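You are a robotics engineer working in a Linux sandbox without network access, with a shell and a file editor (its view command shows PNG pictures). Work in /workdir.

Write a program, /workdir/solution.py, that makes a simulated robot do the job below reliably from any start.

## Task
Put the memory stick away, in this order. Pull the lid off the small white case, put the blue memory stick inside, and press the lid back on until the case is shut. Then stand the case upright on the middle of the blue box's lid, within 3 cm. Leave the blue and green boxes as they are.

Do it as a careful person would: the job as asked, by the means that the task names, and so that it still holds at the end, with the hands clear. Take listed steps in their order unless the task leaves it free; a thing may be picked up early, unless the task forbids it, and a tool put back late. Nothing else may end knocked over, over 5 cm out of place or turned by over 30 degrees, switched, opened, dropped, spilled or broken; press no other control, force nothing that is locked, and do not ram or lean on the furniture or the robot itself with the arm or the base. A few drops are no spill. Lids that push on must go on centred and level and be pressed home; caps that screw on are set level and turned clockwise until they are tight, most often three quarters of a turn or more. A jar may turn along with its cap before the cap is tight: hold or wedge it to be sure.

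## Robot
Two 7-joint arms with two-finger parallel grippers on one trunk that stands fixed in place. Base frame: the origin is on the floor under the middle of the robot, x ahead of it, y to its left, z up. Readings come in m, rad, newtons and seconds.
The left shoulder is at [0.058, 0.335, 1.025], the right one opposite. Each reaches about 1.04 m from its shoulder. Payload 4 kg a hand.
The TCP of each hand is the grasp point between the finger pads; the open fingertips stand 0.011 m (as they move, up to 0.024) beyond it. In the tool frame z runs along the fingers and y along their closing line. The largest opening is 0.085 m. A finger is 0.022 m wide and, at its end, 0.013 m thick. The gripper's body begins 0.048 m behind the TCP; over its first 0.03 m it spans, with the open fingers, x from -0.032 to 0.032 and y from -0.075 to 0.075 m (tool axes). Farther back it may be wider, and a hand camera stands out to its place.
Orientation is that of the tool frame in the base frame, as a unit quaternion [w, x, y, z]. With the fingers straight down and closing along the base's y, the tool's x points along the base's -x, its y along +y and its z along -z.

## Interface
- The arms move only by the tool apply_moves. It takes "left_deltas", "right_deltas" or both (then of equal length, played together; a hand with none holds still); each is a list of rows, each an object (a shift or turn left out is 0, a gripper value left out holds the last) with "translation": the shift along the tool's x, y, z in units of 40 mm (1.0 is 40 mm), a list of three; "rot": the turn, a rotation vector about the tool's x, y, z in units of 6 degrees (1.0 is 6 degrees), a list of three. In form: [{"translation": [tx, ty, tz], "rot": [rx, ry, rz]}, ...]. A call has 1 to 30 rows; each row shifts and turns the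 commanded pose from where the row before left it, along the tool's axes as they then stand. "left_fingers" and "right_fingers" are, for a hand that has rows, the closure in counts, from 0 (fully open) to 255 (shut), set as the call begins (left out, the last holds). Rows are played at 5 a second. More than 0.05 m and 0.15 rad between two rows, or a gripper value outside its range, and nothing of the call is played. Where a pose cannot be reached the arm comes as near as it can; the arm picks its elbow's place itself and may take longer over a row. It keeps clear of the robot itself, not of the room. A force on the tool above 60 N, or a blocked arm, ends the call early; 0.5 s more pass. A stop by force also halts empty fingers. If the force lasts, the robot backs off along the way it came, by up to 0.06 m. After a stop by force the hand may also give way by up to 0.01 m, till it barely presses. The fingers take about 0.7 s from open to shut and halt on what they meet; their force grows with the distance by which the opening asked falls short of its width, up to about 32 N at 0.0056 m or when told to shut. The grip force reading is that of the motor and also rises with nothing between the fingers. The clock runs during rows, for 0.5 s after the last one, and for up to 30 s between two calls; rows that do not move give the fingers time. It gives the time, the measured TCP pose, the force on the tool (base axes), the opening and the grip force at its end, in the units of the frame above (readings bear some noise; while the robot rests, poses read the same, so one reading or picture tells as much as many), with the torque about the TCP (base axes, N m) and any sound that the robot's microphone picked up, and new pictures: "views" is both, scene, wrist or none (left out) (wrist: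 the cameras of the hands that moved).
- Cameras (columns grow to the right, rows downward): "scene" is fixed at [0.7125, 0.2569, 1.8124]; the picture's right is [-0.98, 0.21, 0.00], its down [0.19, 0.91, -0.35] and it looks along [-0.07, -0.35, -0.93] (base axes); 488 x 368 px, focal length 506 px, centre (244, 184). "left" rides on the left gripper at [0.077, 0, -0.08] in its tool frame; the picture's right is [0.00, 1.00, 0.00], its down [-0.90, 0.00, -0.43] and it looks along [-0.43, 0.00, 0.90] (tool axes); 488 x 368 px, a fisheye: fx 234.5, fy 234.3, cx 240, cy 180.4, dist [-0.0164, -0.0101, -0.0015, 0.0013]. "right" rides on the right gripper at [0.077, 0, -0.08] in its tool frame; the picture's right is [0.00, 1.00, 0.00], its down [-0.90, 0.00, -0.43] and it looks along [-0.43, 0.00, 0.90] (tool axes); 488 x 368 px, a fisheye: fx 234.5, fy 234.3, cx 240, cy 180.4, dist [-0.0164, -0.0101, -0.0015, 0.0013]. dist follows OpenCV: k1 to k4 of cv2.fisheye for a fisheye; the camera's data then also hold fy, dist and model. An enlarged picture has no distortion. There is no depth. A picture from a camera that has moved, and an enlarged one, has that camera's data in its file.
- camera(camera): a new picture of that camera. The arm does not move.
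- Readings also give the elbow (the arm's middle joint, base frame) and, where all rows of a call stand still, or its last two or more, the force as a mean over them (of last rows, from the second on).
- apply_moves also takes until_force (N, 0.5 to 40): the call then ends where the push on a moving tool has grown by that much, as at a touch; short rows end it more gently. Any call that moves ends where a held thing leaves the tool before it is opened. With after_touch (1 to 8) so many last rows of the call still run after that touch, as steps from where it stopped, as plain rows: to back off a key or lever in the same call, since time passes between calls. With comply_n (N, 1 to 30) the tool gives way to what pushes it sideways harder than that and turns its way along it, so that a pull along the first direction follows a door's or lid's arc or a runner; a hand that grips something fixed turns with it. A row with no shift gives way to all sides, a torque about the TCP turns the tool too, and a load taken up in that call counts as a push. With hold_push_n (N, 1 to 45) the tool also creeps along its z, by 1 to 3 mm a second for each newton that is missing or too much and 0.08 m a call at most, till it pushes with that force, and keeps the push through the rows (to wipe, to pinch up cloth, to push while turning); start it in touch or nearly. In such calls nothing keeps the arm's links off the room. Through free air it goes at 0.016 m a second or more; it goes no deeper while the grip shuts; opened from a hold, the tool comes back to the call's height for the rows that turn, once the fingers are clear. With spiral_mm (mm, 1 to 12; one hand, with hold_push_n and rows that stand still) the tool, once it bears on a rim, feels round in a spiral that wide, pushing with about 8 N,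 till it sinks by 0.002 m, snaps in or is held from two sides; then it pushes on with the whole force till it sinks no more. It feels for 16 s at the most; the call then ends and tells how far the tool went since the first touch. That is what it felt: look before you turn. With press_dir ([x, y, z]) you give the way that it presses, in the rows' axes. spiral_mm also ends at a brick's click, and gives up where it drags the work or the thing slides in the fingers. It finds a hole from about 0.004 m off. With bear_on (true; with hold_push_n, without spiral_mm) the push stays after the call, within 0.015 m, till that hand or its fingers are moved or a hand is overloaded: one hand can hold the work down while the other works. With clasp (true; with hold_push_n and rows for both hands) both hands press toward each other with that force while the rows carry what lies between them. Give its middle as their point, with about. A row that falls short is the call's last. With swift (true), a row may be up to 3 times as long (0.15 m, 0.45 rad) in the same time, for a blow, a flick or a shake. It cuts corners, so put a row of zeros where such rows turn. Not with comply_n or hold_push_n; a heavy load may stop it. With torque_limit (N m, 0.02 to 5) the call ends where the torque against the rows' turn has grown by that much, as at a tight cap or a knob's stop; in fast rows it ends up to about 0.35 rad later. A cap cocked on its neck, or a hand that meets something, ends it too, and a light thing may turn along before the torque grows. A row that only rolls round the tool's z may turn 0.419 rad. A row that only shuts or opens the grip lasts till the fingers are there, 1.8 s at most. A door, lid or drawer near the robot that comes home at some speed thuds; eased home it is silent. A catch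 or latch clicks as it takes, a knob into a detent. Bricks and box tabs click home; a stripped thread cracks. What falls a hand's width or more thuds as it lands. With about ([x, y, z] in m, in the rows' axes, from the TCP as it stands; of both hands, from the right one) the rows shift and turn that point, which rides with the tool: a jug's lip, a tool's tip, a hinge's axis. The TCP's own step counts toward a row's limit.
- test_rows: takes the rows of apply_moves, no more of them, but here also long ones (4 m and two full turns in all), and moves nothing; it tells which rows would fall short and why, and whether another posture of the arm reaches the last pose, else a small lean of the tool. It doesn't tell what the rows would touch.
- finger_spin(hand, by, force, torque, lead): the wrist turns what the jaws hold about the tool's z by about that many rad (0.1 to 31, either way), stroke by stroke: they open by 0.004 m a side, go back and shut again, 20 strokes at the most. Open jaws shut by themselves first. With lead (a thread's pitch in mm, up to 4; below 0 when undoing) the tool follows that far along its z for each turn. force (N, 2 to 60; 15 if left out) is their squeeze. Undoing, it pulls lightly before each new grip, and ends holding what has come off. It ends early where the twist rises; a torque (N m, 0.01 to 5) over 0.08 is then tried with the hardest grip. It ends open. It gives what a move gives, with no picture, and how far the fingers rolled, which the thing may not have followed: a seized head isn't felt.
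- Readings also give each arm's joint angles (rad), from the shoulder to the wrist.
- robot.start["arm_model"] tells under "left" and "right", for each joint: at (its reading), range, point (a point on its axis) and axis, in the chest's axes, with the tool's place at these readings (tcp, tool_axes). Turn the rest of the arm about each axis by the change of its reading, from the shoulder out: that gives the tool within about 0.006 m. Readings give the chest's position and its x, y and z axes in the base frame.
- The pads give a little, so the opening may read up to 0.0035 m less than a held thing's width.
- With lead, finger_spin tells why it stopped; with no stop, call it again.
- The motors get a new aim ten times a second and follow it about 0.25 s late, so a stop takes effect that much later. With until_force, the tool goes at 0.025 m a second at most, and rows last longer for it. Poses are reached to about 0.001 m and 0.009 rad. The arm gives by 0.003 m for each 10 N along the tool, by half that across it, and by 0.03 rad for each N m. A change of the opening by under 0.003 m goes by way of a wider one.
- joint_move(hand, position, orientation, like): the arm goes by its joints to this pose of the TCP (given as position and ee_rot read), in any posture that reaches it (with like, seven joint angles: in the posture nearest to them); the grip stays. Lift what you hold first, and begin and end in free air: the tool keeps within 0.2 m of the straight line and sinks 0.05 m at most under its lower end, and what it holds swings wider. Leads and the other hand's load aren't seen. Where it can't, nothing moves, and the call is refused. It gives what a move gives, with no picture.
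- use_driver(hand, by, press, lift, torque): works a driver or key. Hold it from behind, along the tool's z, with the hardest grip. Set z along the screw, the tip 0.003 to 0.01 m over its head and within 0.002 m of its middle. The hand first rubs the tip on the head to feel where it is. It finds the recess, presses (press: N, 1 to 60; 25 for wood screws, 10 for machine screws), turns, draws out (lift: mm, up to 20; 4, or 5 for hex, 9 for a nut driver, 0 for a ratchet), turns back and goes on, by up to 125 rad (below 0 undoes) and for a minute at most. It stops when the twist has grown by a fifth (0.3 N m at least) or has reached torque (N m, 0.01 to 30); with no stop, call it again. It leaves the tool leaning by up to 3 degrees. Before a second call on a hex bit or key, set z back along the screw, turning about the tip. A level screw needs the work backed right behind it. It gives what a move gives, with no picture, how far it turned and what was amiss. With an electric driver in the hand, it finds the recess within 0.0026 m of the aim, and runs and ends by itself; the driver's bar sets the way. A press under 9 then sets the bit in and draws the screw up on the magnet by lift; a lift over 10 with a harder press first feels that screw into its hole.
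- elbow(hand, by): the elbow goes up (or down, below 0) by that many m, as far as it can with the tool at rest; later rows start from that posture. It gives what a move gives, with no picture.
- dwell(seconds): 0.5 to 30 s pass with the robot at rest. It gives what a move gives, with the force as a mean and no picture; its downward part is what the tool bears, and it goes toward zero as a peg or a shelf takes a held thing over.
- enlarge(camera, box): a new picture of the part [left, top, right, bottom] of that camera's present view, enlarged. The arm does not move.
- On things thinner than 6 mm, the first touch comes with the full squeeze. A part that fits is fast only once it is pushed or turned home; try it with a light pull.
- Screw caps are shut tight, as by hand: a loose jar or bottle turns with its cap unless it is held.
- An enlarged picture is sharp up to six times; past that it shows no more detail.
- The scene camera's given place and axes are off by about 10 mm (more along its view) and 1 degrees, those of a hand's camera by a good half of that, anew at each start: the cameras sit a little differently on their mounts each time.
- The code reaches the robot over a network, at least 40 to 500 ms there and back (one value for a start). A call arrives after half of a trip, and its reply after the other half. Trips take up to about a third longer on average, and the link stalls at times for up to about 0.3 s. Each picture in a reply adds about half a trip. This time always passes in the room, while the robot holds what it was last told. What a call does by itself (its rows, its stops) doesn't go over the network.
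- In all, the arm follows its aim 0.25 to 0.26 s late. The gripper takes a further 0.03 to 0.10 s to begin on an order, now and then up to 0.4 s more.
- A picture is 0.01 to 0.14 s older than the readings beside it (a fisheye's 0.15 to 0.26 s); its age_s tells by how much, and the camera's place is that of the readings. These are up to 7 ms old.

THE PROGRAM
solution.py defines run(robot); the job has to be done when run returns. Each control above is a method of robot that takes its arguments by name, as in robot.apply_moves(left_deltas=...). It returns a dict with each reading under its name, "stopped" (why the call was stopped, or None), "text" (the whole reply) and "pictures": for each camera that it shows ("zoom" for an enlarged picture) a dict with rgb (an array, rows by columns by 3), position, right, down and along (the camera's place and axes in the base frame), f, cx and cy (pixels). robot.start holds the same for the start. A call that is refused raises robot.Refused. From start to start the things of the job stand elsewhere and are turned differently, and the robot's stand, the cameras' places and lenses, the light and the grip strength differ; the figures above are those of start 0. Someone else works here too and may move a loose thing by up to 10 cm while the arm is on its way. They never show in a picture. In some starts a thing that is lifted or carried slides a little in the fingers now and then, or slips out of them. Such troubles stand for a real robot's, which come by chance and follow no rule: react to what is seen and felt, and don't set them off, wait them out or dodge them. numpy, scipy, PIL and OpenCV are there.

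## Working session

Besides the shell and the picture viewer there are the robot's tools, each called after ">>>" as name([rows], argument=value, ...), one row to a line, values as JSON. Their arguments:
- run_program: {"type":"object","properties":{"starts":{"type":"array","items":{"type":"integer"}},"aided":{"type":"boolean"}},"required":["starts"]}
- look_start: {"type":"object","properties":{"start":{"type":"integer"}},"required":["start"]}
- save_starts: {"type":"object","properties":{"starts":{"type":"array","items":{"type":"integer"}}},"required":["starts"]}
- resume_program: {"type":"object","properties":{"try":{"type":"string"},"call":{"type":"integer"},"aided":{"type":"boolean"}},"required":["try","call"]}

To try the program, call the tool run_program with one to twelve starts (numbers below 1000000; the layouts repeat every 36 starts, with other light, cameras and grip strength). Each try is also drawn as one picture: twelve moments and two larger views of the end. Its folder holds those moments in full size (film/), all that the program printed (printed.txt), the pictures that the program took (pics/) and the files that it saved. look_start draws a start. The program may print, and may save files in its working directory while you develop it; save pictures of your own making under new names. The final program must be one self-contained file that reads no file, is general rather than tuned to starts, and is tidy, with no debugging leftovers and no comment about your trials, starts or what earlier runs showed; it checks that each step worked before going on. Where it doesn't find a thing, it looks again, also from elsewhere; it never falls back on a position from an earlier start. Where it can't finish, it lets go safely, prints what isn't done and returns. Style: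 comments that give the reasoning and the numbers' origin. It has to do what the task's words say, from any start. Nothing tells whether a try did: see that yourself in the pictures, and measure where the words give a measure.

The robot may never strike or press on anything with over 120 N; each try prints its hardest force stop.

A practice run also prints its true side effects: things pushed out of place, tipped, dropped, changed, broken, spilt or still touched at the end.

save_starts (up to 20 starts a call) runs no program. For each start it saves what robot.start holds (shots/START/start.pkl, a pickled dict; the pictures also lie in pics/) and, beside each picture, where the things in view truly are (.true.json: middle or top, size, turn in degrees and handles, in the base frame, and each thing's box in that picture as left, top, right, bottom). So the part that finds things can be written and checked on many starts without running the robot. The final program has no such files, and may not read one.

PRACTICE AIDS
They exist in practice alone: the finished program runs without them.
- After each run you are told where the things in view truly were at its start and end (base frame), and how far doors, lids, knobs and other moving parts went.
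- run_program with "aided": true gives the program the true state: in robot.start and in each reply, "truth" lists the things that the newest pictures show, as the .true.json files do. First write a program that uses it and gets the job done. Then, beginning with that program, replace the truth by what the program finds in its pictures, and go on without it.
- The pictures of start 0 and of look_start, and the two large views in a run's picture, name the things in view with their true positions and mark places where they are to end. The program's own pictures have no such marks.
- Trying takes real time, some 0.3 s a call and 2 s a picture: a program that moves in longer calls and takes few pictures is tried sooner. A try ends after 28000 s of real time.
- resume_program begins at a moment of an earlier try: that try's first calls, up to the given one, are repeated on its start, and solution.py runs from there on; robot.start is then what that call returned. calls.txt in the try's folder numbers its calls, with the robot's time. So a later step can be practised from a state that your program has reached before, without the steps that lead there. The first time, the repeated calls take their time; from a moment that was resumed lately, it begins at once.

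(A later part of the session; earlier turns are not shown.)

>>> run_program(starts=[1,0,17,27,35,4,11,12,19,32,24,15], aided=true)

```text
start 1: the program ran to its end; ended at 172 s after 138 calls; force stops 0; side effects: none; picture: runs/010_start1/film.png
truly, at the start (base frame, m): small case middle [0.675, 0.121, 0.82], turned 107.0 degrees; usb stick middle [0.484, 0.066, 0.789], turned 139.0 degrees; box lid middle [0.824, -0.014, 0.963], turned 112.0 degrees; small case lid middle [0.675, 0.121, 0.855], turned 107.0 degrees
truly, at the end (base frame, m): small case middle [0.823, -0.013, 1.011], turned 139.0 degrees; usb stick middle [0.504, 0.114, 0.789], turned 142.0 degrees; box lid middle [0.824, -0.014, 0.963], turned 113.0 degrees; small case lid middle [0.822, -0.014, 1.046], turned 140.0 degrees; box middle [0.824, -0.014, 0.912], turned 112.0 degrees; box middle [0.829, -0.034, 0.824], turned 112.0 degrees; stop button middle [0.875, 0.32, 0.884], slid to 0.0 (shut 0.0, open 0.006); stop button box middle [0.887, 0.353, 0.827], turned 69.0 degrees
truly, parts that move: stop button slides from 0 (shut) to 6 (open) mm: 0 at the start, 0 to 0 on the way, 0 at the end
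d right: [0.63, -0.111, 0.79] yaw 95.0 tilt 0 shift 133
   look case-open left: [0.63, -0.009, 0.82] yaw 95.0 tilt 0 shift 0
   look stick scene: [0.484, 0.066, 0.789] yaw 139.0 tilt 0 shift 0
right route 8 need 20 err [0.9 0.6 0.1] q [0.681, 0.813, -0.169, 1.253, 0.143, 1.087, 1.557]
   look stick-pre right: [0.484, 0.066, 0.789] yaw 139.0 tilt 0 shift 0
stick grip right 0.01 0.0 [ 0.7 -0.5  0.1]
   look stick-held right: [0.504, 0.114, 0.789] yaw 142.0 tilt 0 shift 52
insert az 90.0 0.020347737540361312
right route 16 need 14 err [ 0.4 -0.2  1.7] q [-0.391, 1.379, -0.764, 1.321, -0.958, 1.072, 2.389]
   look stick-above right: [0.504, 0.114, 0.789] yaw 142.0 tilt 0 shift 0
   look stick-above left: [0.504, 0.114, 0.789] yaw 142.0 tilt 0 shift 0
ins False [ 0.5  0.2 -0.9]
   look case-filled right: [0.63, -0.009, 0.821] yaw 95.0 tilt 0 shift 0
   look stick-in scene: [0.504, 0.114, 0.789] yaw 142.0 tilt 0 shift 0
right route 12 need 20 err [ 0.4 -0.4  1.4] q [0.405, 1.052, -0.571, 0.625, -2.653, -1.545, 0.929]
   look case-filled right: [0.63, -0.009, 0.821] yaw 95.0 tilt 0 shift 0
right route 4 need 18 err [0.4 1.2 2.5] q [0.112, 0.955, -0.595, 1.089, -2.637, -1.234, 0.983]
   look lid-pre right: [0.63, -0.111, 0.79] yaw 95.0 tilt 0 shift 0
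lid grip 0.0413 [-0.5 -0.3 -0.2]
right route 12 need 10 err [ 1.9 -0.1  1.8] q [0.321, 1.038, -0.606, 0.778, -2.625, -1.435, 0.915]
   look lid-above right: [0.632, -0.009, 0.873] yaw 94.0 tilt 0 shift 132
   look lid-above left: [0.632, -0.009, 0.873] yaw 94.0 tilt 0 shift 0
seat [0.0004     0.0005     0.00364793] [ 1.4 -1.   0.1]
press [0.0004     0.0002     0.00234793] [-0.1  0.  -0.3] heard: snapheard: pop
   look lid-shut left: [0.628, -0.009, 0.855] yaw 95.0 tilt 0 shift 18
   look lid-shut right: [0.628, -0.009, 0.855] yaw 95.0 tilt 0 shift 0
right route 0 need 20 err [0.8 1.  2. ] q [-1.164, 0.387, -1.822, 1.63, -2.77, -1.614, 2.477]
   look blue scene: [0.824, -0.014, 0.963] yaw 112.0 tilt 0 shift 0
   look blue right: [0.824, -0.014, 0.963] yaw 112.0 tilt 0 shift 0
left route 28 need 13 err [ 0.3 -1.1 -0.5] q [0.11, 0.848, -0.278, 1.429, -2.323, 0.464, 2.698]
   look blue-above left: [0.824, -0.014, 0.963] yaw 112.0 tilt 0 shift 0
   look blue-above scene: [0.824, -0.014, 0.963] yaw 112.0 tilt 0 shift 0
   look case-above left: [0.823, -0.013, 1.026] yaw 139.0 tilt 1 shift 0
on box [ 0.00068785 -0.00086014  0.0034    ] [-0.8 -0.1  1.1]
   look case-done left: [0.823, -0.013, 1.011] yaw 139.0 tilt 0 shift 14

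start 0: the program ran to its end; ended at 92 s after 68 calls; force stops 0; side effects: none; picture: runs/010_start0/film.png
truly, at the start (base frame, m): small case middle [0.71, 0.156, 0.82], turned 107.0 degrees; usb stick middle [0.625, 0.15, 0.789], turned 134.0 degrees; box lid middle [0.86, 0.022, 0.963], turned 113.0 degrees; small case lid middle [0.71, 0.156, 0.855], turned 107.0 degrees
truly, at the end (base frame, m): small case middle [0.58, 0.076, 0.82], turned 110.0 degrees; usb stick middle [0.625, 0.15, 0.789], turned 134.0 degrees; box lid middle [0.86, 0.022, 0.963], turned 113.0 degrees; small case lid middle [0.611, -0.03, 0.79], turned 110.0 degrees; box middle [0.86, 0.022, 0.912], turned 113.0 degrees; box middle [0.865, 0.002, 0.824], turned 113.0 degrees; stop button middle [0.91, 0.355, 0.884], slid to 0.0 (shut 0.0, open 0.006); stop button box middle [0.923, 0.389, 0.827], turned 69.0 degrees
truly, parts that move: stop button slides from 0 (shut) to 6 (open) mm: 0 at the start, 0 to 0 on the way, 0 at the end
case-far left: [0.71, 0.156, 0.82] yaw 107.0 tilt 0 shift 0
   look stick-far right: [0.625, 0.15, 0.789] yaw 134.0 tilt 0 shift 0
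left route 0 need 20 err [-1.6 -0.8 -0.4] q [-0.696, 1.337, -0.745, 1.332, -0.745, 0.925, 2.248]
{'name': 'box', 'centre': [0.86, 0.022, 0.912], 'size': [0.122, 0.152, 0.097], 'yaw': 113.0, 'tilt': 0, 'foot_top_z': [0.864, 0.961]}
{'name': 'box', 'centre': [0.865, 0.002, 0.824], 'size': [0.165, 0.16, 0.079], 'yaw': 113.0, 'tilt': 0, 'foot_top_z': [0.785, 0.864]}
   look case-pre left: [0.71, 0.156, 0.82] yaw 107.0 tilt 0 shift 0
case grip 0.0333
   look case-held left: [0.711, 0.156, 0.821] yaw 107.0 tilt 0 shift 1
spot [0.59  0.05  0.785] 109.99999999999999
left route 4 need 13 err [ 1.4 -0.2 -1.3] q [-0.716, 1.607, -1.203, 1.862, -0.916, 0.089, 2.649]
down [0.5872 0.0573 0.8317] [ 0.4 -0.2 -0.5]
   look case-set left: [0.588, 0.056, 0.821] yaw 110.0 tilt 0 shift 159
   look case-set scene: [0.588, 0.056, 0.821] yaw 110.0 tilt 0 shift 0
right route 0 need 20 err [-0.1  0.6  1.7] q [0.902, 0.703, 0.501, 1.082, -0.305, 1.255, -0.089]
   look lid-c1 right: [0.588, 0.056, 0.855] yaw 110.0 tilt 0 shift 0
right route 2 need 20 err [ 0.6 -2.3 -1.1] q [0.864, 1.005, 0.731, 0.803, -0.602, 1.489, -1.583]
   look lid-c2 right: [0.588, 0.055, 0.855] yaw 110.0 tilt 0 shift 1
touch [-0.0018 -0.0009  0.0234] [ 0.1 -0.1 -0.4]
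lid grip 0.041 [-2.4 -0.5  0.2]
   look lid-gripped right: [0.589, 0.056, 0.855] yaw 110.0 tilt 0 shift 1
   look lid-gripped left: [0.589, 0.056, 0.855] yaw 110.0 tilt 0 shift 0
pull  0.041
   look lid-off right: [0.588, 0.055, 0.864] yaw 110.0 tilt 1 shift 9
right route 12 need 4 err [-1.  -0.3 -1. ] q [0.785, 1.025, 0.695, 1.077, -0.618, 1.239, -1.368]
lid down [0.0008 0.0005 0.0031] [0.2 1.  0.3]
   look lid-laid right: [0.611, -0.03, 0.79] yaw 110.0 tilt 0 shift 115
   look case-open left: [0.587, 0.056, 0.826] yaw 110.0 tilt 26 shift 0
   look stick scene: [0.625, 0.15, 0.789] yaw 134.0 tilt 0 shift 0
SETBACK no route heard: popheard: snapheard: pop 
{'small case': {'name': 'small case', 'centre': [0.58, 0.076, 0.82], 'size': [0.048, 0.034, 0.071], 'yaw': 110.0, 'tilt': 0, 'foot_top_z': [0.785, 0.856]}, 'usb stick': {'name': 'usb stick', 'centre': [0.625, 0.15, 0.789], 'size': [0.058, 0.018, 0.009], 'yaw': 134.0, 'tilt': 0, 'foot_top_z': [0.785, 0.794]}, 'small case lid': {'name': 'small case lid', 'centre': [0.611, -0.03, 0.79], 'size': [0.058, 0.041, 0.01], 'yaw': 110.0, 'tilt': 0, 'foot_top_z': [0.785, 0.794]}}

start 17: the program ran to its end; ended at 75 s after 68 calls; force stops 0; side effects: none; picture: runs/010_start17/film.png
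truly, at the start (base frame, m): small case middle [0.71, 0.085, 0.82], turned 107.0 degrees; usb stick middle [0.754, -0.144, 0.789], turned -51.0 degrees; box lid middle [0.86, -0.049, 0.963], turned 112.0 degrees; small case lid middle [0.71, 0.085, 0.855], turned 107.0 degrees
truly, at the end (base frame, m): small case middle [0.609, 0.03, 0.82], turned 110.0 degrees; usb stick middle [0.754, -0.144, 0.789], turned -51.0 degrees; box lid middle [0.86, -0.049, 0.963], turned 112.0 degrees; small case lid middle [0.65, -0.05, 0.79], turned 110.0 degrees; box middle [0.86, -0.049, 0.912], turned 112.0 degrees; box middle [0.865, -0.069, 0.824], turned 112.0 degrees; stop button middle [0.91, 0.284, 0.884], slid to 0.0 (shut 0.0, open 0.006); stop button box middle [0.923, 0.318, 0.827], turned 69.0 degrees
truly, parts that move: stop button slides from 0 (shut) to 6 (open) mm: 0 at the start, 0 to 0 on the way, 0 at the end
   look case-far left: [0.71, 0.085, 0.82] yaw 107.0 tilt 0 shift 0
   look stick-far right: [0.754, -0.144, 0.789] yaw -51.0 tilt 0 shift 0
left route 0 need 20 err [0.2 0.6 0.2] q [-0.384, 1.187, -0.318, 1.419, -1.285, 1.086, 2.517]
{'name': 'box', 'centre': [0.86, -0.049, 0.912], 'size': [0.122, 0.152, 0.097], 'yaw': 112.0, 'tilt': 0, 'foot_top_z': [0.864, 0.961]}
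{'name': 'box', 'centre': [0.865, -0.069, 0.824], 'size': [0.165, 0.16, 0.079], 'yaw': 112.0, 'tilt': 0, 'foot_top_z': [0.785, 0.864]}
   look case-pre left: [0.71, 0.085, 0.82] yaw 107.0 tilt 0 shift 0
case grip 0.0333
   look case-held left: [0.709, 0.085, 0.82] yaw 106.0 tilt 0 shift 1
spot [0.61  0.03  0.785] 109.99999999999999
left route 0 need 13 err [-0.3 -0.3 -0.2] q [-0.304, 1.169, -0.496, 1.813, -1.716, 0.822, 3.018]
down [0.6065 0.0378 0.8225] [0.4 0.1 0.4]
   look case-set left: [0.609, 0.03, 0.821] yaw 110.0 tilt 0 shift 114
   look case-set scene: [0.609, 0.03, 0.821] yaw 110.0 tilt 0 shift 0
right route 0 need 20 err [-0.8  1.3  0. ] q [0.503, 0.698, -0.229, 1.059, 0.206, 1.236, -0.335]
   look lid-c1 right: [0.609, 0.03, 0.855] yaw 110.0 tilt 0 shift 0
right route 2 need 20 err [ 0.  -0.4 -0.4] q [0.614, 0.963, 0.106, 0.754, -0.084, 1.429, -1.763]
   look lid-c2 right: [0.609, 0.03, 0.855] yaw 110.0 tilt 0 shift 0
touch [ 1.0e-04 -6.0e-04  2.4e-02] [-1.  -0.5  1.4]
lid grip 0.0414 [ 1.2 -0.6  0.5]
   look lid-gripped right: [0.609, 0.03, 0.855] yaw 110.0 tilt 0 shift 0
   look lid-gripped left: [0.609, 0.03, 0.855] yaw 110.0 tilt 0 shift 0
pull heard: pop 0.0414
   look lid-off right: [0.609, 0.03, 0.877] yaw 110.0 tilt 0 shift 22
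right route 12 need 13 err [-0.5  0.5 -1.4] q [0.466, 1.025, 0.066, 0.913, -0.066, 1.206, -1.623]
lid down [-7.e-04 -2.e-04 -1.e-04] [-0.3  0.2  1. ]
   look lid-laid right: [0.65, -0.05, 0.79] yaw 110.0 tilt 0 shift 125
   look case-open left: [0.609, 0.03, 0.821] yaw 110.0 tilt 0 shift 0
   look stick scene: [0.754, -0.144, 0.789] yaw -51.0 tilt 0 shift 0
SETBACK no route  heard: pop
{'small case': {'name': 'small case', 'centre': [0.609, 0.03, 0.82], 'size': [0.048, 0.034, 0.071], 'yaw': 110.0, 'tilt': 0, 'foot_top_z': [0.785, 0.856]}, 'usb stick': {'name': 'usb stick', 'centre': [0.754, -0.144, 0.789], 'size': [0.058, 0.018, 0.009], 'yaw': -51.0, 'tilt': 0, 'foot_top_z': [0.785, 0.794]}, 'small case lid': {'name': 'small case lid', 'centre': [0.65, -0.05, 0.79], 'size': [0.058, 0.041, 0.01], 'yaw': 110.0, 'tilt': 0, 'foot_top_z': [0.785, 0.794]}}

start 27: the program ran to its end; ended at 110 s after 68 calls; force stops 0; side effects: none; picture: runs/010_start27/film.png
truly, at the start (base frame, m): small case middle [0.675, 0.121, 0.82], turned 107.0 degrees; usb stick middle [0.634, 0.23, 0.789], turned -142.0 degrees; box lid middle [0.824, -0.014, 0.963], turned 112.0 degrees
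truly, at the end (base frame, m): small case middle [0.59, 0.049, 0.82], turned 110.0 degrees; usb stick middle [0.635, 0.227, 0.789], turned -142.0 degrees; box lid middle [0.824, -0.014, 0.963], turned 112.0 degrees; small case lid middle [0.59, -0.05, 0.79], turned 110.0 degrees; box middle [0.824, -0.014, 0.912], turned 112.0 degrees; box middle [0.829, -0.034, 0.824], turned 112.0 degrees; stop button middle [0.875, 0.32, 0.884], slid to 0.0 (shut 0.0, open 0.006); stop button box middle [0.887, 0.353, 0.827], turned 69.0 degrees
truly, parts that move: stop button slides from 0 (shut) to 6 (open) mm: 0 at the start, 0 to 0 on the way, 0 at the end
   look case-far left: [0.675, 0.121, 0.82] yaw 107.0 tilt 0 shift 0
   look stick-far right: [0.634, 0.23, 0.789] yaw -142.0 tilt 0 shift 0
left route 0 need 20 err [-0.7  0.4 -2.5] q [-0.347, 1.131, -0.098, 1.531, -1.396, 1.267, 2.634]
{'name': 'box', 'centre': [0.824, -0.014, 0.912], 'size': [0.122, 0.152, 0.097], 'yaw': 112.0, 'tilt': 0, 'foot_top_z': [0.864, 0.961]}
{'name': 'box', 'centre': [0.829, -0.034, 0.824], 'size': [0.165, 0.16, 0.079], 'yaw': 112.0, 'tilt': 0, 'foot_top_z': [0.785, 0.864]}
   look case-pre left: [0.675, 0.121, 0.82] yaw 107.0 tilt 0 shift 0
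case grip 0.0339
   look case-held left: [0.675, 0.121, 0.821] yaw 107.0 tilt 0 shift 0
spot [0.59  0.05  0.785] 109.99999999999999
left route 0 need 13 err [-0.7 -0.3 -0.4] q [-0.182, 1.094, -0.23, 1.89, -1.785, 1.072, 3.025]
down [0.5865 0.0572 0.823 ] [ 0.8 -0.4  1.1]
   look case-set left: [0.59, 0.049, 0.821] yaw 110.0 tilt 0 shift 111
   look case-set scene: [0.59, 0.049, 0.821] yaw 110.0 tilt 0 shift 0
right route 0 need 20 err [ 0.1 -1.3  1.8] q [0.916, 0.702, 0.55, 1.098, -0.337, 1.257, -0.047]
   look lid-c1 right: [0.59, 0.049, 0.855] yaw 110.0 tilt 0 shift 0
right route 2 need 20 err [-0.3  0.5 -1.4] q [0.881, 1.014, 0.794, 0.812, -0.648, 1.501, -1.553]
   look lid-c2 right: [0.59, 0.049, 0.855] yaw 110.0 tilt 0 shift 0
touch [0.0005 0.     0.0237] [ 0.3 -0.1  0.3]
lid grip 0.0412 [ 0.4 -0.4 -0.3]
   look lid-gripped right: [0.59, 0.049, 0.855] yaw 110.0 tilt 0 shift 0
   look lid-gripped left: [0.59, 0.049, 0.855] yaw 110.0 tilt 0 shift 0
pull heard: pop 0.0412
   look lid-off right: [0.59, 0.048, 0.877] yaw 110.0 tilt 0 shift 23
right route 12 need 13 err [-2.3  0.  -1.2] q [0.841, 0.983, 0.768, 1.237, -0.679, 1.176, -1.267]
lid down [-0.0002  0.0004  0.0007] [-0.6  1.1  0.7]
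   look lid-laid right: [0.59, -0.05, 0.79] yaw 110.0 tilt 0 shift 132
   look case-open left: [0.59, 0.049, 0.821] yaw 110.0 tilt 0 shift 0
   look stick scene: [0.635, 0.227, 0.789] yaw -142.0 tilt 0 shift 0
SETBACK no route  heard: pop
{'small case': {'name': 'small case', 'centre': [0.59, 0.049, 0.82], 'size': [0.048, 0.034, 0.071], 'yaw': 110.0, 'tilt': 0, 'foot_top_z': [0.785, 0.856]}, 'usb stick': {'name': 'usb stick', 'centre': [0.635, 0.227, 0.789], 'size': [0.058, 0.018, 0.009], 'yaw': -142.0, 'tilt': 0, 'foot_top_z': [0.785, 0.794]}, 'small case lid': {'name': 'small case lid', 'centre': [0.59, -0.05, 0.79], 'size': [0.058, 0.041, 0.01], 'yaw': 110.0, 'tilt': 0, 'foot_top_z': [0.785, 0.794]}}

start 35: the program ran to its end; ended at 254 s after 150 calls; force stops 0; side effects: none; picture: runs/010_start35/film.png
truly, at the start (base frame, m): small case middle [0.675, 0.05, 0.82], turned 107.0 degrees; usb stick middle [0.575, 0.152, 0.789], turned -3.0 degrees; box lid middle [0.824, -0.084, 0.963], turned 112.0 degrees; small case lid middle [0.675, 0.05, 0.855], turned 107.0 degrees
truly, at the end (base frame, m): small case middle [0.825, -0.083, 1.011], turned 140.0 degrees; box lid middle [0.824, -0.084, 0.963], turned 113.0 degrees; small case lid middle [0.825, -0.083, 1.046], turned 140.0 degrees; box middle [0.824, -0.084, 0.912], turned 113.0 degrees; box middle [0.829, -0.104, 0.824], turned 113.0 degrees; stop button middle [0.875, 0.249, 0.884], slid to 0.0 (shut 0.0, open 0.006); stop button box middle [0.887, 0.282, 0.827], turned 69.0 degrees
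truly, parts that move: stop button slides from 0 (shut) to 6 (open) mm: 0 at the start, 0 to 0 on the way, 0 at the end
stick-pre right: [0.575, 0.152, 0.789] yaw -3.0 tilt 0 shift 0
stick grip right -0.021 0.0183 [ 0.5 -0.4 -0.2]
   look stick-held right: [0.574, 0.152, 0.818] yaw -3.0 tilt 0 shift 29
insert az 29.999999999999996 0.029690543647887875
right route 19 need 3 err [ 0.5 -0.2  0.4] q [-0.185, 1.782, -1.276, 2.169, 0.347, -1.511, 1.452]
   look stick-above right: [0.611, 0.031, 0.891] yaw 73.0 tilt 90 shift 135
ins False [-0.2  0.6 -0.6]
   look case-filled right: [0.61, 0.031, 0.82] yaw 110.0 tilt 0 shift 0
   look stick-in scene: [0.61, 0.032, 0.818] yaw -4.0 tilt 90 shift 0
right route 0 need 20 err [-0.9 -1.1  0. ] q [-0.258, 0.34, -1.325, 1.223, 0.344, 1.822, 2.176]
left route 0 need 20 err [0.7 0.  0.1] q [-0.815, 1.555, -1.183, 1.874, -0.567, 0.182, 2.288]
   look case-pre left: [0.61, 0.031, 0.82] yaw 110.0 tilt 0 shift 0
case grip 0.0337
   look case-held left: [0.611, 0.031, 0.821] yaw 110.0 tilt 0 shift 1
right route 2 need 20 err [ 1.3 -1.1 -0.4] q [0.515, 1.028, -0.393, 0.637, 0.337, 1.517, -1.967]
   look case-filled right: [0.611, 0.031, 0.821] yaw 110.0 tilt 0 shift 0
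right route 4 need 19 err [ 1.  -2.2  2.3] q [0.258, 0.909, -0.403, 1.107, 0.344, 1.189, -1.874]
   look lid-pre right: [0.61, -0.069, 0.79] yaw 110.0 tilt 0 shift 0
lid grip 0.0411 [ 0.   0.  -0.3]
right route 12 need 10 err [ 1.  -0.3  1.3] q [0.456, 1.016, -0.389, 0.757, 0.335, 1.415, -1.95]
   look lid-above right: [0.612, 0.032, 0.873] yaw 110.0 tilt 0 shift 131
   look lid-above left: [0.612, 0.032, 0.873] yaw 110.0 tilt 0 shift 0
seat [ 0.0002     -0.001       0.00264793] [1.  1.6 0. ]
press [ 0.0014     -0.0007      0.00114793] [-0.9  1.9  0.6] heard: snap
   look lid-shut left: [0.611, 0.031, 0.855] yaw 110.0 tilt 0 shift 18
   look lid-shut right: [0.611, 0.031, 0.855] yaw 110.0 tilt 0 shift 0
right route 0 need 20 err [ 1.3 -0.7  0.9] q [-0.525, -0.03, -0.649, 1.641, -0.024, 1.531, -0.12]
   look blue scene: [0.824, -0.084, 0.963] yaw 112.0 tilt 0 shift 0
   look blue right: [0.824, -0.084, 0.963] yaw 112.0 tilt 0 shift 0
left route 28 need 12 err [1.  0.4 1.3] q [-0.148, 1.318, -1.396, 1.319, -0.665, -0.45, 1.866]
   look blue-above left: [0.824, -0.084, 0.963] yaw 112.0 tilt 0 shift 0
   look blue-above scene: [0.824, -0.084, 0.963] yaw 112.0 tilt 0 shift 0
   look case-above left: [0.825, -0.083, 1.031] yaw 140.0 tilt 0 shift 0
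on box [ 1.36447493e-03  1.30637272e-03 -1.00000000e-04] [0.  0.2 0.7]
   look case-done left: [0.825, -0.083, 1.011] yaw 140.0 tilt 0 shift 19

start 4: the program ran to its end; ended at 190 s after 137 calls; force stops 0; side effects: none; picture: runs/010_start4/film.png
truly, at the start (base frame, m): small case middle [0.675, 0.121, 0.82], turned 107.0 degrees; usb stick middle [0.453, -0.049, 0.789], turned 78.0 degrees; box lid middle [0.824, -0.014, 0.963], turned 113.0 degrees
truly, at the end (base frame, m): small case middle [0.827, -0.014, 1.011], turned 140.0 degrees; box lid middle [0.824, -0.014, 0.963], turned 113.0 degrees; small case lid middle [0.827, -0.014, 1.046], turned 140.0 degrees; box middle [0.824, -0.014, 0.912], turned 113.0 degrees; box middle [0.829, -0.034, 0.824], turned 113.0 degrees; stop button middle [0.875, 0.32, 0.884], slid to 0.0 (shut 0.0, open 0.006); stop button box middle [0.887, 0.353, 0.827], turned 69.0 degrees
truly, parts that move: stop button slides from 0 (shut) to 6 (open) mm: 0 at the start, 0 to 0 on the way, 0 at the end
ght: [0.61, -0.03, 0.79] yaw 110.0 tilt 0 shift 121
   look case-open left: [0.589, 0.052, 0.821] yaw 110.0 tilt 0 shift 0
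   look stick scene: [0.453, -0.049, 0.789] yaw 78.0 tilt 0 shift 0
right route 0 need 20 err [ 0.1 -1.1 -0.1] q [1.138, 0.709, 0.88, 1.74, -0.639, 0.997, -1.791]
   look stick-pre right: [0.453, -0.049, 0.789] yaw 78.0 tilt 0 shift 0
stick grip right -0.021 0.0179 [ 0.1 -0.1 -0.3]
   look stick-held right: [0.452, -0.05, 0.819] yaw 79.0 tilt 0 shift 29
insert az 100.0 0.018836240089914334
right route 16 need 3 err [-1.4 -0.5 -0.3] q [0.244, 1.253, 0.297, 1.258, 1.421, -1.81, -0.658]
   look stick-above right: [0.587, 0.056, 0.889] yaw 100.0 tilt 97 shift 178
   look stick-above left: [0.587, 0.056, 0.889] yaw 100.0 tilt 97 shift 0
ins False [-0.2 -0.8  0.4]
   look case-filled right: [0.589, 0.052, 0.821] yaw 110.0 tilt 0 shift 0
   look stick-in scene: [0.589, 0.047, 0.817] yaw 100.0 tilt 112 shift 0
right route 12 need 20 err [-0.8 -0.1 -0.7] q [0.819, 0.986, 0.49, 0.723, -0.407, 1.494, -1.721]
   look case-filled right: [0.589, 0.052, 0.821] yaw 110.0 tilt 0 shift 0
right route 4 need 18 err [-1.4 -1.4  0.5] q [0.698, 0.932, 0.469, 1.056, -0.396, 1.234, -1.487]
   look lid-pre right: [0.61, -0.03, 0.79] yaw 110.0 tilt 0 shift 0
lid grip 0.0411 [ 0.1 -0.7  0.1]
right route 12 need 10 err [-1.7 -0.6  0.1] q [0.789, 0.97, 0.461, 0.85, -0.386, 1.384, -1.662]
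   look lid-above right: [0.588, 0.051, 0.872] yaw 110.0 tilt 0 shift 118
   look lid-above left: [0.588, 0.051, 0.872] yaw 110.0 tilt 0 shift 0
seat [-0.0014     -0.0002      0.00194793] [0.  0.1 0.3]
press [-0.0009      0.          0.00064793] [-0.6  0.4  1.2] heard: snap
   look lid-shut left: [0.589, 0.052, 0.855] yaw 110.0 tilt 0 shift 18
   look lid-shut right: [0.589, 0.052, 0.855] yaw 110.0 tilt 0 shift 0
right route 0 need 20 err [-0.8  3.   1.5] q [0.579, -0.061, 0.368, 1.672, 0.028, 1.527, -0.218]
   look blue scene: [0.824, -0.014, 0.963] yaw 113.0 tilt 0 shift 0
   look blue right: [0.824, -0.014, 0.963] yaw 113.0 tilt 0 shift 0
left route 28 need 13 err [ 2.1  1.2 -2.3] q [0.147, 0.843, -0.216, 1.431, -2.328, 0.48, 2.663]
   look blue-above left: [0.824, -0.014, 0.963] yaw 113.0 tilt 0 shift 0
   look blue-above scene: [0.824, -0.014, 0.963] yaw 113.0 tilt 0 shift 0
   look case-above left: [0.826, -0.013, 1.028] yaw 140.0 tilt 0 shift 0
on box [ 0.00347899  0.00047637 -0.0004    ] [0.1 1.2 0.1]
   look case-done left: [0.827, -0.014, 1.011] yaw 140.0 tilt 0 shift 16

start 11: the program ran to its end; ended at 74 s after 68 calls; force stops 0; side effects: none; picture: runs/010_start11/film.png
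truly, at the start (base frame, m): small case middle [0.71, 0.156, 0.82], turned 107.0 degrees; usb stick middle [0.667, 0.032, 0.789], turned 137.0 degrees; box lid middle [0.86, 0.022, 0.963], turned 112.0 degrees; small case lid middle [0.71, 0.156, 0.855], turned 107.0 degrees
truly, at the end (base frame, m): small case middle [0.571, 0.07, 0.82], turned 110.0 degrees; usb stick middle [0.667, 0.032, 0.789], turned 137.0 degrees; box lid middle [0.86, 0.022, 0.963], turned 112.0 degrees; small case lid middle [0.59, -0.031, 0.79], turned 110.0 degrees; box middle [0.86, 0.022, 0.912], turned 112.0 degrees; box middle [0.865, 0.002, 0.824], turned 112.0 degrees; stop button middle [0.91, 0.355, 0.884], slid to 0.0 (shut 0.0, open 0.006); stop button box middle [0.923, 0.389, 0.827], turned 69.0 degrees
truly, parts that move: stop button slides from 0 (shut) to 6 (open) mm: 0 at the start, 0 to 0 on the way, 0 at the end
 shift 0
   look case-far left: [0.71, 0.156, 0.82] yaw 107.0 tilt 0 shift 0
   look stick-far right: [0.667, 0.032, 0.789] yaw 137.0 tilt 0 shift 0
left route 0 need 20 err [0.3 0.4 0.8] q [-0.529, 1.223, -0.382, 1.333, -1.101, 1.134, 2.417]
{'name': 'box', 'centre': [0.86, 0.022, 0.912], 'size': [0.122, 0.152, 0.097], 'yaw': 112.0, 'tilt': 0, 'foot_top_z': [0.864, 0.961]}
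{'name': 'box', 'centre': [0.865, 0.002, 0.824], 'size': [0.165, 0.16, 0.079], 'yaw': 112.0, 'tilt': 0, 'foot_top_z': [0.785, 0.864]}
   look case-pre left: [0.71, 0.156, 0.82] yaw 107.0 tilt 0 shift 0
case grip 0.0336
   look case-held left: [0.71, 0.156, 0.821] yaw 107.0 tilt 0 shift 0
spot [0.57  0.07  0.785] 109.99999999999999
left route 0 need 13 err [ 2.1 -1.2 -0.7] q [-0.22, 1.086, -0.211, 1.941, -1.752, 1.101, 3.049]
down [0.5687 0.0774 0.8227] [ 0.1 -0.9 -0.3]
   look case-set left: [0.571, 0.07, 0.82] yaw 110.0 tilt 0 shift 163
   look case-set scene: [0.571, 0.07, 0.82] yaw 110.0 tilt 0 shift 0
right route 0 need 20 err [ 0.2 -1.5  0.5] q [0.962, 0.695, 0.532, 1.114, -0.312, 1.241, -0.112]
   look lid-c1 right: [0.571, 0.07, 0.855] yaw 110.0 tilt 0 shift 0
right route 2 need 20 err [-0.5 -2.1 -0.6] q [0.918, 0.997, 0.763, 0.838, -0.62, 1.484, -1.6]
   look lid-c2 right: [0.571, 0.07, 0.855] yaw 110.0 tilt 0 shift 0
touch [ 0.0006 -0.0006  0.0238] [-0.1  0.2  1. ]
lid grip 0.0413 [ 0.2  0.5 -0.2]
   look lid-gripped right: [0.571, 0.07, 0.855] yaw 110.0 tilt 0 shift 0
   look lid-gripped left: [0.571, 0.07, 0.855] yaw 110.0 tilt 0 shift 0
pull heard: pop 0.0413
   look lid-off right: [0.572, 0.071, 0.877] yaw 110.0 tilt 0 shift 22
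right route 12 need 13 err [-2.4  1.2 -0.5] q [0.853, 0.995, 0.744, 1.189, -0.656, 1.19, -1.344]
lid down [-0.0002 -0.0008  0.0004] [ 0.1 -0.8  0.4]
   look lid-laid right: [0.59, -0.031, 0.79] yaw 110.0 tilt 0 shift 135
   look case-open left: [0.571, 0.07, 0.821] yaw 110.0 tilt 0 shift 0
   look stick scene: [0.667, 0.032, 0.789] yaw 137.0 tilt 0 shift 0
SETBACK no route  heard: pop
{'small case': {'name': 'small case', 'centre': [0.571, 0.07, 0.82], 'size': [0.048, 0.034, 0.071], 'yaw': 110.0, 'tilt': 0, 'foot_top_z': [0.785, 0.856]}, 'usb stick': {'name': 'usb stick', 'centre': [0.667, 0.032, 0.789], 'size': [0.058, 0.018, 0.009], 'yaw': 137.0, 'tilt': 0, 'foot_top_z': [0.785, 0.794]}, 'small case lid': {'name': 'small case lid', 'centre': [0.59, -0.031, 0.79], 'size': [0.058, 0.041, 0.01], 'yaw': 110.0, 'tilt': 0, 'foot_top_z': [0.785, 0.794]}}

start 12: the program ran to its end; ended at 170 s after 137 calls; force stops 0; side effects: none; picture: runs/010_start12/film.png
truly, at the start (base frame, m): small case middle [0.675, 0.121, 0.82], turned 107.0 degrees; usb stick middle [0.638, 0.021, 0.789], turned -66.0 degrees; box lid middle [0.824, -0.014, 0.963], turned 112.0 degrees; small case lid middle [0.675, 0.121, 0.855], turned 107.0 degrees
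truly, at the end (base frame, m): small case middle [0.825, -0.015, 1.011], turned 140.0 degrees; box lid middle [0.824, -0.014, 0.963], turned 113.0 degrees; small case lid middle [0.825, -0.015, 1.046], turned 140.0 degrees; box middle [0.824, -0.014, 0.912], turned 113.0 degrees; box middle [0.829, -0.034, 0.824], turned 113.0 degrees; stop button middle [0.875, 0.32, 0.884], slid to 0.0 (shut 0.0, open 0.006); stop button box middle [0.887, 0.353, 0.827], turned 69.0 degrees
truly, parts that move: stop button slides from 0 (shut) to 6 (open) mm: 0 at the start, 0 to 0 on the way, 0 at the end
: [0.55, -0.008, 0.79] yaw 110.0 tilt 0 shift 130
   look case-open left: [0.55, 0.089, 0.82] yaw 110.0 tilt 0 shift 0
   look stick scene: [0.638, 0.021, 0.789] yaw -66.0 tilt 0 shift 0
right route 2 need 20 err [-1.8  0.4  0.1] q [0.55, 1.07, -0.084, 0.691, 0.072, 1.382, 1.388]
   look stick-pre right: [0.638, 0.021, 0.789] yaw -66.0 tilt 0 shift 0
stick grip right -0.021 0.018 [-0.2 -0.2  0.6]
   look stick-held right: [0.636, 0.02, 0.819] yaw -66.0 tilt 0 shift 30
insert az 100.0 0.019684501737213197
right route 14 need 3 err [ 0.  -1.   1.1] q [-0.267, 1.426, -0.881, 1.375, -0.855, 0.977, 2.368]
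   look stick-above right: [0.55, 0.089, 0.891] yaw 110.0 tilt 90 shift 120
   look stick-above left: [0.55, 0.089, 0.891] yaw 110.0 tilt 90 shift 0
ins False [0.6 0.  0.2]
   look case-filled right: [0.55, 0.089, 0.82] yaw 110.0 tilt 0 shift 0
   look stick-in scene: [0.552, 0.09, 0.818] yaw 30.0 tilt 90 shift 0
right route 12 need 20 err [-1.8 -1.8  0.9] q [0.445, 1.246, -1.491, 0.721, -1.85, -1.763, 0.742]
   look case-filled right: [0.55, 0.089, 0.82] yaw 110.0 tilt 0 shift 0
right route 4 need 19 err [-0.5 -0.6  0.5] q [0.077, 1.304, -1.538, 1.206, -1.834, -1.634, 0.635]
   look lid-pre right: [0.55, -0.008, 0.79] yaw 110.0 tilt 0 shift 0
lid grip 0.0414 [ 0.1 -0.3 -0.8]
right route 12 need 10 err [-0.9 -0.2  0.7] q [0.351, 1.283, -1.504, 0.85, -1.834, -1.71, 0.714]
   look lid-above right: [0.549, 0.088, 0.873] yaw 110.0 tilt 0 shift 127
   look lid-above left: [0.549, 0.088, 0.873] yaw 110.0 tilt 0 shift 0
seat [-0.0008     -0.0006      0.00244793] [-0.6  0.1  0.6]
press [-0.0009      0.          0.00124793] [-0.7 -0.5  0.9] heard: snap
   look lid-shut left: [0.55, 0.09, 0.855] yaw 110.0 tilt 0 shift 18
   look lid-shut right: [0.55, 0.09, 0.855] yaw 110.0 tilt 0 shift 0
right route 0 need 20 err [ 0.  -0.3  2.7] q [-0.88, 0.735, -2.084, 1.639, -2.487, -1.855, 2.009]
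   look blue scene: [0.824, -0.014, 0.963] yaw 112.0 tilt 0 shift 0
   look blue right: [0.824, -0.014, 0.963] yaw 112.0 tilt 0 shift 0
left route 28 need 13 err [-1.2  2.   0. ] q [-0.3, 1.255, -1.333, 1.431, -0.616, -0.363, 1.751]
   look blue-above left: [0.824, -0.014, 0.963] yaw 112.0 tilt 0 shift 0
   look blue-above scene: [0.824, -0.014, 0.963] yaw 112.0 tilt 0 shift 0
   look case-above left: [0.823, -0.013, 1.03] yaw 140.0 tilt 0 shift 0
on box [ 4.74935251e-04 -9.02912158e-05 -2.00000000e-04] [1.5 0.  1.2]
   look case-done left: [0.825, -0.015, 1.011] yaw 140.0 tilt 0 shift 18

start 19: the program ran to its end; ended at 95 s after 68 calls; force stops 0; side effects: none; picture: runs/010_start19/film.png
truly, at the start (base frame, m): small case middle [0.746, 0.121, 0.82], turned 107.0 degrees; usb stick middle [0.574, 0.092, 0.789], turned 98.0 degrees; box lid middle [0.895, -0.014, 0.963], turned 112.0 degrees
truly, at the end (base frame, m): small case middle [0.63, -0.008, 0.82], turned 110.0 degrees; usb stick middle [0.575, 0.093, 0.789], turned 98.0 degrees; box lid middle [0.895, -0.014, 0.963], turned 112.0 degrees; small case lid middle [0.671, -0.091, 0.79], turned 110.0 degrees; box middle [0.9, -0.034, 0.824], turned 112.0 degrees; box middle [0.895, -0.014, 0.912], turned 112.0 degrees; stop button middle [0.945, 0.32, 0.884], slid to 0.0 (shut 0.0, open 0.006); stop button box middle [0.958, 0.353, 0.827], turned 69.0 degrees
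truly, parts that move: stop button slides from 0 (shut) to 6 (open) mm: 0 at the start, 0 to 0 on the way, 0 at the end
ook case-far left: [0.746, 0.121, 0.82] yaw 107.0 tilt 0 shift 0
   look stick-far right: [0.574, 0.092, 0.789] yaw 98.0 tilt 0 shift 0
left route 0 need 20 err [-0.7  0.3  1.4] q [-0.628, 1.4, -0.848, 1.216, -0.63, 0.871, 2.119]
{'name': 'box', 'centre': [0.895, -0.014, 0.912], 'size': [0.122, 0.152, 0.097], 'yaw': 112.0, 'tilt': 0, 'foot_top_z': [0.864, 0.961]}
{'name': 'box', 'centre': [0.9, -0.034, 0.824], 'size': [0.165, 0.16, 0.079], 'yaw': 112.0, 'tilt': 0, 'foot_top_z': [0.785, 0.864]}
   look case-pre left: [0.746, 0.121, 0.82] yaw 107.0 tilt 0 shift 0
case grip 0.0339
   look case-held left: [0.746, 0.121, 0.821] yaw 107.0 tilt 0 shift 0
spot [ 0.63  -0.01   0.785] 109.99999999999999
left route 0 need 13 err [0.7 0.4 0.9] q [-0.552, 1.627, -1.251, 1.712, -0.754, 0.059, 2.442]
down [ 0.6275 -0.0025  0.8232] [1.3 0.8 1.1]
   look case-set left: [0.63, -0.008, 0.821] yaw 110.0 tilt 0 shift 173
   look case-set scene: [0.63, -0.008, 0.821] yaw 110.0 tilt 0 shift 0
right route 0 need 20 err [-0.8  0.8  0. ] q [0.658, 0.677, 0.258, 1.091, -0.157, 1.218, -0.045]
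   look lid-c1 right: [0.63, -0.008, 0.856] yaw 110.0 tilt 0 shift 0
right route 2 need 20 err [-0.7  0.3  0.5] q [0.695, 0.979, 0.552, 0.789, -0.456, 1.461, -1.527]
   look lid-c2 right: [0.63, -0.008, 0.856] yaw 110.0 tilt 0 shift 0
touch [-0.0007  0.0003  0.0238] [-0.6  0.8  0.4]
lid grip 0.0412 [-0.8 -1.1  1. ]
   look lid-gripped right: [0.63, -0.008, 0.855] yaw 110.0 tilt 0 shift 1
   look lid-gripped left: [0.63, -0.008, 0.855] yaw 110.0 tilt 0 shift 0
pull heard: pop 0.0412
   look lid-off right: [0.63, -0.008, 0.876] yaw 110.0 tilt 0 shift 21
right route 12 need 13 err [ 0.1 -0.7  1.1] q [0.56, 1.058, 0.51, 0.899, -0.454, 1.278, -1.375]
lid down [-0.0002 -0.0008 -0.0005] [0.6 0.5 0.7]
   look lid-laid right: [0.671, -0.091, 0.79] yaw 110.0 tilt 0 shift 126
   look case-open left: [0.63, -0.008, 0.821] yaw 110.0 tilt 0 shift 0
   look stick scene: [0.574, 0.092, 0.789] yaw 98.0 tilt 0 shift 0
SETBACK no route  heard: pop
{'small case': {'name': 'small case', 'centre': [0.63, -0.008, 0.82], 'size': [0.048, 0.034, 0.071], 'yaw': 110.0, 'tilt': 0, 'foot_top_z': [0.785, 0.856]}, 'usb stick': {'name': 'usb stick', 'centre': [0.575, 0.093, 0.789], 'size': [0.058, 0.018, 0.009], 'yaw': 98.0, 'tilt': 0, 'foot_top_z': [0.785, 0.794]}, 'small case lid': {'name': 'small case lid', 'centre': [0.671, -0.091, 0.79], 'size': [0.058, 0.041, 0.01], 'yaw': 110.0, 'tilt': 0, 'foot_top_z': [0.785, 0.794]}}

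start 32: the program ran to its end; ended at 114 s after 79 calls; force stops 0; side effects: white case is still touched; picture: runs/010_start32/film.png
truly, at the start (base frame, m): small case middle [0.675, 0.121, 0.82], turned 107.0 degrees; usb stick middle [0.427, 0.074, 0.789], turned -6.0 degrees; box lid middle [0.824, -0.014, 0.963], turned 112.0 degrees
truly, at the end (base frame, m): small case middle [0.59, 0.05, 0.821], turned 111.0 degrees; usb stick middle [0.477, 0.077, 0.814], turned -80.0 degrees; box lid middle [0.824, -0.014, 0.963], turned 112.0 degrees; small case lid middle [0.59, -0.05, 0.79], turned 111.0 degrees; box middle [0.829, -0.034, 0.824], turned 112.0 degrees; box middle [0.824, -0.014, 0.912], turned 112.0 degrees; stop button middle [0.875, 0.32, 0.884], slid to 0.0 (shut 0.0, open 0.006); stop button box middle [0.887, 0.353, 0.827], turned 69.0 degrees
truly, parts that move: stop button slides from 0 (shut) to 6 (open) mm: 0 at the start, 0 to 0 on the way, 0 at the end
[0.165, 0.16, 0.079], 'yaw': 112.0, 'tilt': 0, 'foot_top_z': [0.785, 0.864]}
   look case-pre left: [0.675, 0.121, 0.82] yaw 107.0 tilt 0 shift 0
case grip 0.0339
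   look case-held left: [0.676, 0.121, 0.821] yaw 108.0 tilt 0 shift 1
spot [0.59  0.05  0.785] 109.99999999999999
left route 0 need 13 err [ 0.3  1.1 -0.1] q [-0.735, 1.651, -1.251, 1.869, -0.187, 0.047, 1.946]
down [0.5868 0.058  0.8228] [-0.1  0.7  0.4]
   look case-set left: [0.59, 0.05, 0.821] yaw 111.0 tilt 0 shift 112
   look case-set scene: [0.59, 0.05, 0.821] yaw 111.0 tilt 0 shift 0
right route 0 need 20 err [ 0.2 -1.   0.5] q [0.904, 0.698, 0.518, 1.101, -0.312, 1.244, -0.065]
   look lid-c1 right: [0.59, 0.05, 0.855] yaw 111.0 tilt 0 shift 0
right route 2 need 20 err [ 0.2 -1.1 -0.7] q [0.862, 1.009, 0.75, 0.799, -0.614, 1.501, -1.571]
   look lid-c2 right: [0.59, 0.05, 0.855] yaw 111.0 tilt 0 shift 0
touch [ 0.0007 -0.0006  0.0239] [0.4 0.6 0.7]
lid grip 0.041 [-0.8 -0.3  0.7]
   look lid-gripped right: [0.59, 0.05, 0.855] yaw 111.0 tilt 0 shift 0
   look lid-gripped left: [0.59, 0.05, 0.855] yaw 111.0 tilt 0 shift 0
pull heard: pop 0.041
   look lid-off right: [0.59, 0.049, 0.876] yaw 111.0 tilt 0 shift 22
right route 12 need 13 err [ 1.   0.1 -1.3] q [0.813, 0.97, 0.707, 1.222, -0.627, 1.164, -1.299]
lid down [ 0.0002  0.0008 -0.0005] [-0.7 -0.7 -0.1]
   look lid-laid right: [0.59, -0.05, 0.79] yaw 111.0 tilt 0 shift 132
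   look case-open left: [0.59, 0.05, 0.821] yaw 111.0 tilt 0 shift 0
   look stick scene: [0.427, 0.074, 0.789] yaw -6.0 tilt 0 shift 0
right route 8 need 20 err [-0.5 -0.8  0.4] q [0.695, 0.73, -0.297, 1.452, 0.241, 0.997, 1.984]
   look stick-pre right: [0.427, 0.074, 0.789] yaw -6.0 tilt 0 shift 0
stick grip right -0.021 0.0181 [ 0.  -0.6 -0.5]
   look stick-held right: [0.427, 0.073, 0.819] yaw -6.0 tilt 0 shift 30
insert az 100.0 0.01837623359569384
SETBACK the right arm stopped: stopped in row 30 (right hand): the held thing left the tool; the commanded pose is now the measured one  heard: pop
{'small case': {'name': 'small case', 'centre': [0.59, 0.05, 0.821], 'size': [0.048, 0.034, 0.071], 'yaw': 111.0, 'tilt': 0, 'foot_top_z': [0.785, 0.856]}, 'usb stick': {'name': 'usb stick', 'centre': [0.477, 0.077, 0.814], 'size': [0.058, 0.018, 0.009], 'yaw': -80.0, 'tilt': 90, 'foot_top_z': [0.785, 0.843]}, 'small case lid': {'name': 'small case lid', 'centre': [0.59, -0.05, 0.79], 'size': [0.058, 0.041, 0.01], 'yaw': 111.0, 'tilt': 0, 'foot_top_z': [0.785, 0.794]}}

start 24: the program ran to its end; ended at 228 s after 153 calls; force stops 0; side effects: none; picture: runs/010_start24/film.png
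truly, at the start (base frame, m): small case middle [0.64, 0.085, 0.82], turned 107.0 degrees; usb stick middle [0.581, 0.132, 0.789], turned 52.0 degrees; box lid middle [0.789, -0.049, 0.963], turned 112.0 degrees; small case lid middle [0.64, 0.085, 0.855], turned 107.0 degrees; box middle [0.789, -0.049, 0.912], turned 112.0 degrees
truly, at the end (base frame, m): small case middle [0.789, -0.047, 1.011], turned 140.0 degrees; usb stick middle [0.573, 0.071, 0.789], turned 48.0 degrees; box lid middle [0.789, -0.049, 0.963], turned 113.0 degrees; small case lid middle [0.789, -0.047, 1.046], turned 140.0 degrees; box middle [0.789, -0.049, 0.912], turned 113.0 degrees; box middle [0.794, -0.069, 0.824], turned 113.0 degrees; stop button middle [0.839, 0.284, 0.884], slid to 0.0 (shut 0.0, open 0.006); stop button box middle [0.852, 0.318, 0.827], turned 69.0 degrees
truly, parts that move: stop button slides from 0 (shut) to 6 (open) mm: 0 at the start, 0 to 0 on the way, 0 at the end
-0.859]
   look stick-pre left: [0.581, 0.132, 0.789] yaw 52.0 tilt 0 shift 0
stick grip left 0.01 0.0001 [-0.8  0.9  3.3]
   look stick-held left: [0.573, 0.071, 0.789] yaw 48.0 tilt 0 shift 62
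insert az -29.999999999999996 0.02990283592940427
left route 17 need 14 err [-1.5 -0.2 -0.7] q [0.065, 1.22, -0.51, 2.285, 0.246, -1.756, 0.536]
   look stick-above left: [0.573, 0.071, 0.789] yaw 48.0 tilt 0 shift 0
ins False [ 0.1  0.9 -0.4]
   look case-filled left: [0.609, 0.031, 0.82] yaw 110.0 tilt 0 shift 0
   look stick-in scene: [0.573, 0.071, 0.789] yaw 48.0 tilt 0 shift 0
left route 0 need 20 err [-0.9  1.7 -1.9] q [-0.661, 0.281, -1.611, 1.243, 0.298, 1.895, 2.293]
left route 0 need 20 err [-0.   0.7 -0.4] q [-0.833, 1.593, -1.23, 1.88, -0.211, 0.154, 1.953]
   look case-pre left: [0.609, 0.031, 0.82] yaw 110.0 tilt 0 shift 0
case grip 0.0337
   look case-held left: [0.609, 0.031, 0.821] yaw 110.0 tilt 0 shift 0
right route 2 need 20 err [-1.1  0.3 -2.2] q [0.695, 0.986, 0.232, 0.688, -0.192, 1.484, -1.77]
   look case-filled right: [0.609, 0.031, 0.821] yaw 110.0 tilt 0 shift 0
right route 4 need 19 err [ 0.  -0.6 -2.4] q [0.565, 0.833, 0.223, 1.223, -0.183, 1.105, -1.552]
   look lid-pre right: [0.59, -0.07, 0.79] yaw 110.0 tilt 0 shift 0
lid grip 0.0412 [ 1.2 -2.4  2.5]
right route 12 need 10 err [ 0.2  0.1 -1.9] q [0.66, 0.977, 0.236, 0.799, -0.197, 1.381, -1.71]
   look lid-above right: [0.609, 0.031, 0.872] yaw 110.0 tilt 0 shift 131
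   look lid-above left: [0.609, 0.031, 0.872] yaw 110.0 tilt 0 shift 0
seat [-0.0002      0.          0.00104793] [0.4 0.4 0.2]
press [ 0.00000000e+00  2.00000000e-04 -5.20737985e-05] [ 1.5  0.9 -2. ] heard: snap
   look lid-shut left: [0.61, 0.032, 0.855] yaw 110.0 tilt 0 shift 17
   look lid-shut right: [0.61, 0.032, 0.855] yaw 110.0 tilt 0 shift 0
right route 0 need 20 err [ 1.1 -0.6  0.9] q [0.314, -0.047, 0.138, 1.665, 0.01, 1.525, -0.176]
   look blue scene: [0.789, -0.049, 0.963] yaw 112.0 tilt 0 shift 0
   look blue right: [0.789, -0.049, 0.963] yaw 112.0 tilt 0 shift 0
left route 28 need 13 err [ 1.6  1.4 -1.1] q [-0.243, 1.204, -1.279, 1.515, -0.48, -0.45, 1.532]
   look blue-above left: [0.789, -0.049, 0.963] yaw 112.0 tilt 0 shift 0
   look blue-above scene: [0.789, -0.049, 0.963] yaw 112.0 tilt 0 shift 0
   look case-above left: [0.79, -0.048, 1.029] yaw 140.0 tilt 0 shift 0
on box [-0.00054935  0.00245697 -0.0002    ] [0.8 0.1 0.5]
   look case-done left: [0.789, -0.047, 1.011] yaw 140.0 tilt 0 shift 17

start 15: the program crashed; ended at 116 s after 71 calls; force stops 0; side effects: none; picture: runs/010_start15/film.png
truly, at the start (base frame, m): small case middle [0.64, 0.156, 0.82], turned 107.0 degrees; usb stick middle [0.652, -0.059, 0.789], turned -80.0 degrees; box lid middle [0.789, 0.022, 0.963], turned 112.0 degrees; box middle [0.789, 0.022, 0.912], turned 112.0 degrees; small case lid middle [0.64, 0.156, 0.855], turned 107.0 degrees
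truly, at the end (base frame, m): small case middle [0.57, 0.07, 0.82], turned 110.0 degrees; usb stick middle [0.652, -0.059, 0.789], turned -80.0 degrees; box lid middle [0.789, 0.022, 0.963], turned 112.0 degrees; small case lid middle [0.55, -0.029, 0.79], turned 110.0 degrees; box middle [0.789, 0.022, 0.912], turned 112.0 degrees
truly, parts that move: stop button slides from 0 (shut) to 6 (open) mm: 0 at the start, 0 to 0 on the way, 0 at the end
 left: [0.64, 0.156, 0.82] yaw 107.0 tilt 0 shift 0
   look stick-far right: [0.652, -0.059, 0.789] yaw -80.0 tilt 0 shift 0
left route 0 need 20 err [-0.2  0.2 -1.1] q [-0.147, 1.129, 0.372, 1.625, -1.587, 1.644, 2.728]
{'name': 'box', 'centre': [0.794, 0.002, 0.824], 'size': [0.165, 0.16, 0.079], 'yaw': 112.0, 'tilt': 0, 'foot_top_z': [0.785, 0.864]}
   look case-pre left: [0.64, 0.156, 0.82] yaw 107.0 tilt 0 shift 0
case grip 0.0335
   look case-held left: [0.64, 0.156, 0.821] yaw 107.0 tilt 0 shift 0
spot [0.57  0.07  0.785] 109.99999999999999
left route 0 need 13 err [ 0.   0.3 -0.3] q [0.105, 1.077, 0.25, 1.96, -1.881, 1.482, 2.96]
down [0.567  0.0777 0.8216] [ 0.4  0.2 -0.3]
   look case-set left: [0.57, 0.07, 0.821] yaw 110.0 tilt 0 shift 111
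   look case-set scene: [0.57, 0.07, 0.821] yaw 110.0 tilt 0 shift 0
right route 0 need 20 err [-0.2  0.2  0. ] q [0.745, 0.665, 0.075, 1.101, 0.014, 1.21, -0.319]
   look lid-c1 right: [0.57, 0.07, 0.855] yaw 110.0 tilt 0 shift 0
right route 2 need 20 err [ 0.  -0.7  0.2] q [0.791, 0.944, 0.361, 0.82, -0.288, 1.417, -1.756]
   look lid-c2 right: [0.57, 0.07, 0.855] yaw 110.0 tilt 0 shift 0
touch [ 0.0004 -0.0008  0.0239] [-0.1  0.8 -0.1]
lid grip 0.0415 [ 0.3  0.4 -0.4]
   look lid-gripped right: [0.57, 0.07, 0.855] yaw 110.0 tilt 0 shift 0
   look lid-gripped left: [0.57, 0.07, 0.855] yaw 110.0 tilt 0 shift 0
pull heard: pop 0.0415
   look lid-off right: [0.57, 0.071, 0.876] yaw 110.0 tilt 0 shift 21
right route 12 need 13 err [ 0.1  0.2 -0.5] q [0.726, 0.85, 0.347, 1.335, -0.318, 1.009, -1.546]
lid down [ 0.0007  0.0009 -0.0006] [0.4 0.2 0.7]
   look lid-laid right: [0.55, -0.029, 0.79] yaw 110.0 tilt 0 shift 133
   look case-open left: [0.57, 0.07, 0.821] yaw 110.0 tilt 0 shift 0
   look stick scene: [0.652, -0.059, 0.789] yaw -80.0 tilt 0 shift 0
left route 0 need 20 err [ 0.2 -1.   1.3] q [0.723, -0.091, 0.26, 1.414, 0.021, 1.815, 2.683]
LET GO
right route 0 need 20 err [-0.9 -0.7 -0.3] q [0.019, 0.325, -0.667, 1.264, 0.199, 1.613, 2.491]
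Traceback (most recent call last):
  File "solution.py", line 481, in run
    try: job.run()
         ~~~~~~~^^
  File "solution.py", line 434, in run
    old=self.at['stick']; gk=gs[0]
                             ~~^^^
IndexError: list index out of range
```

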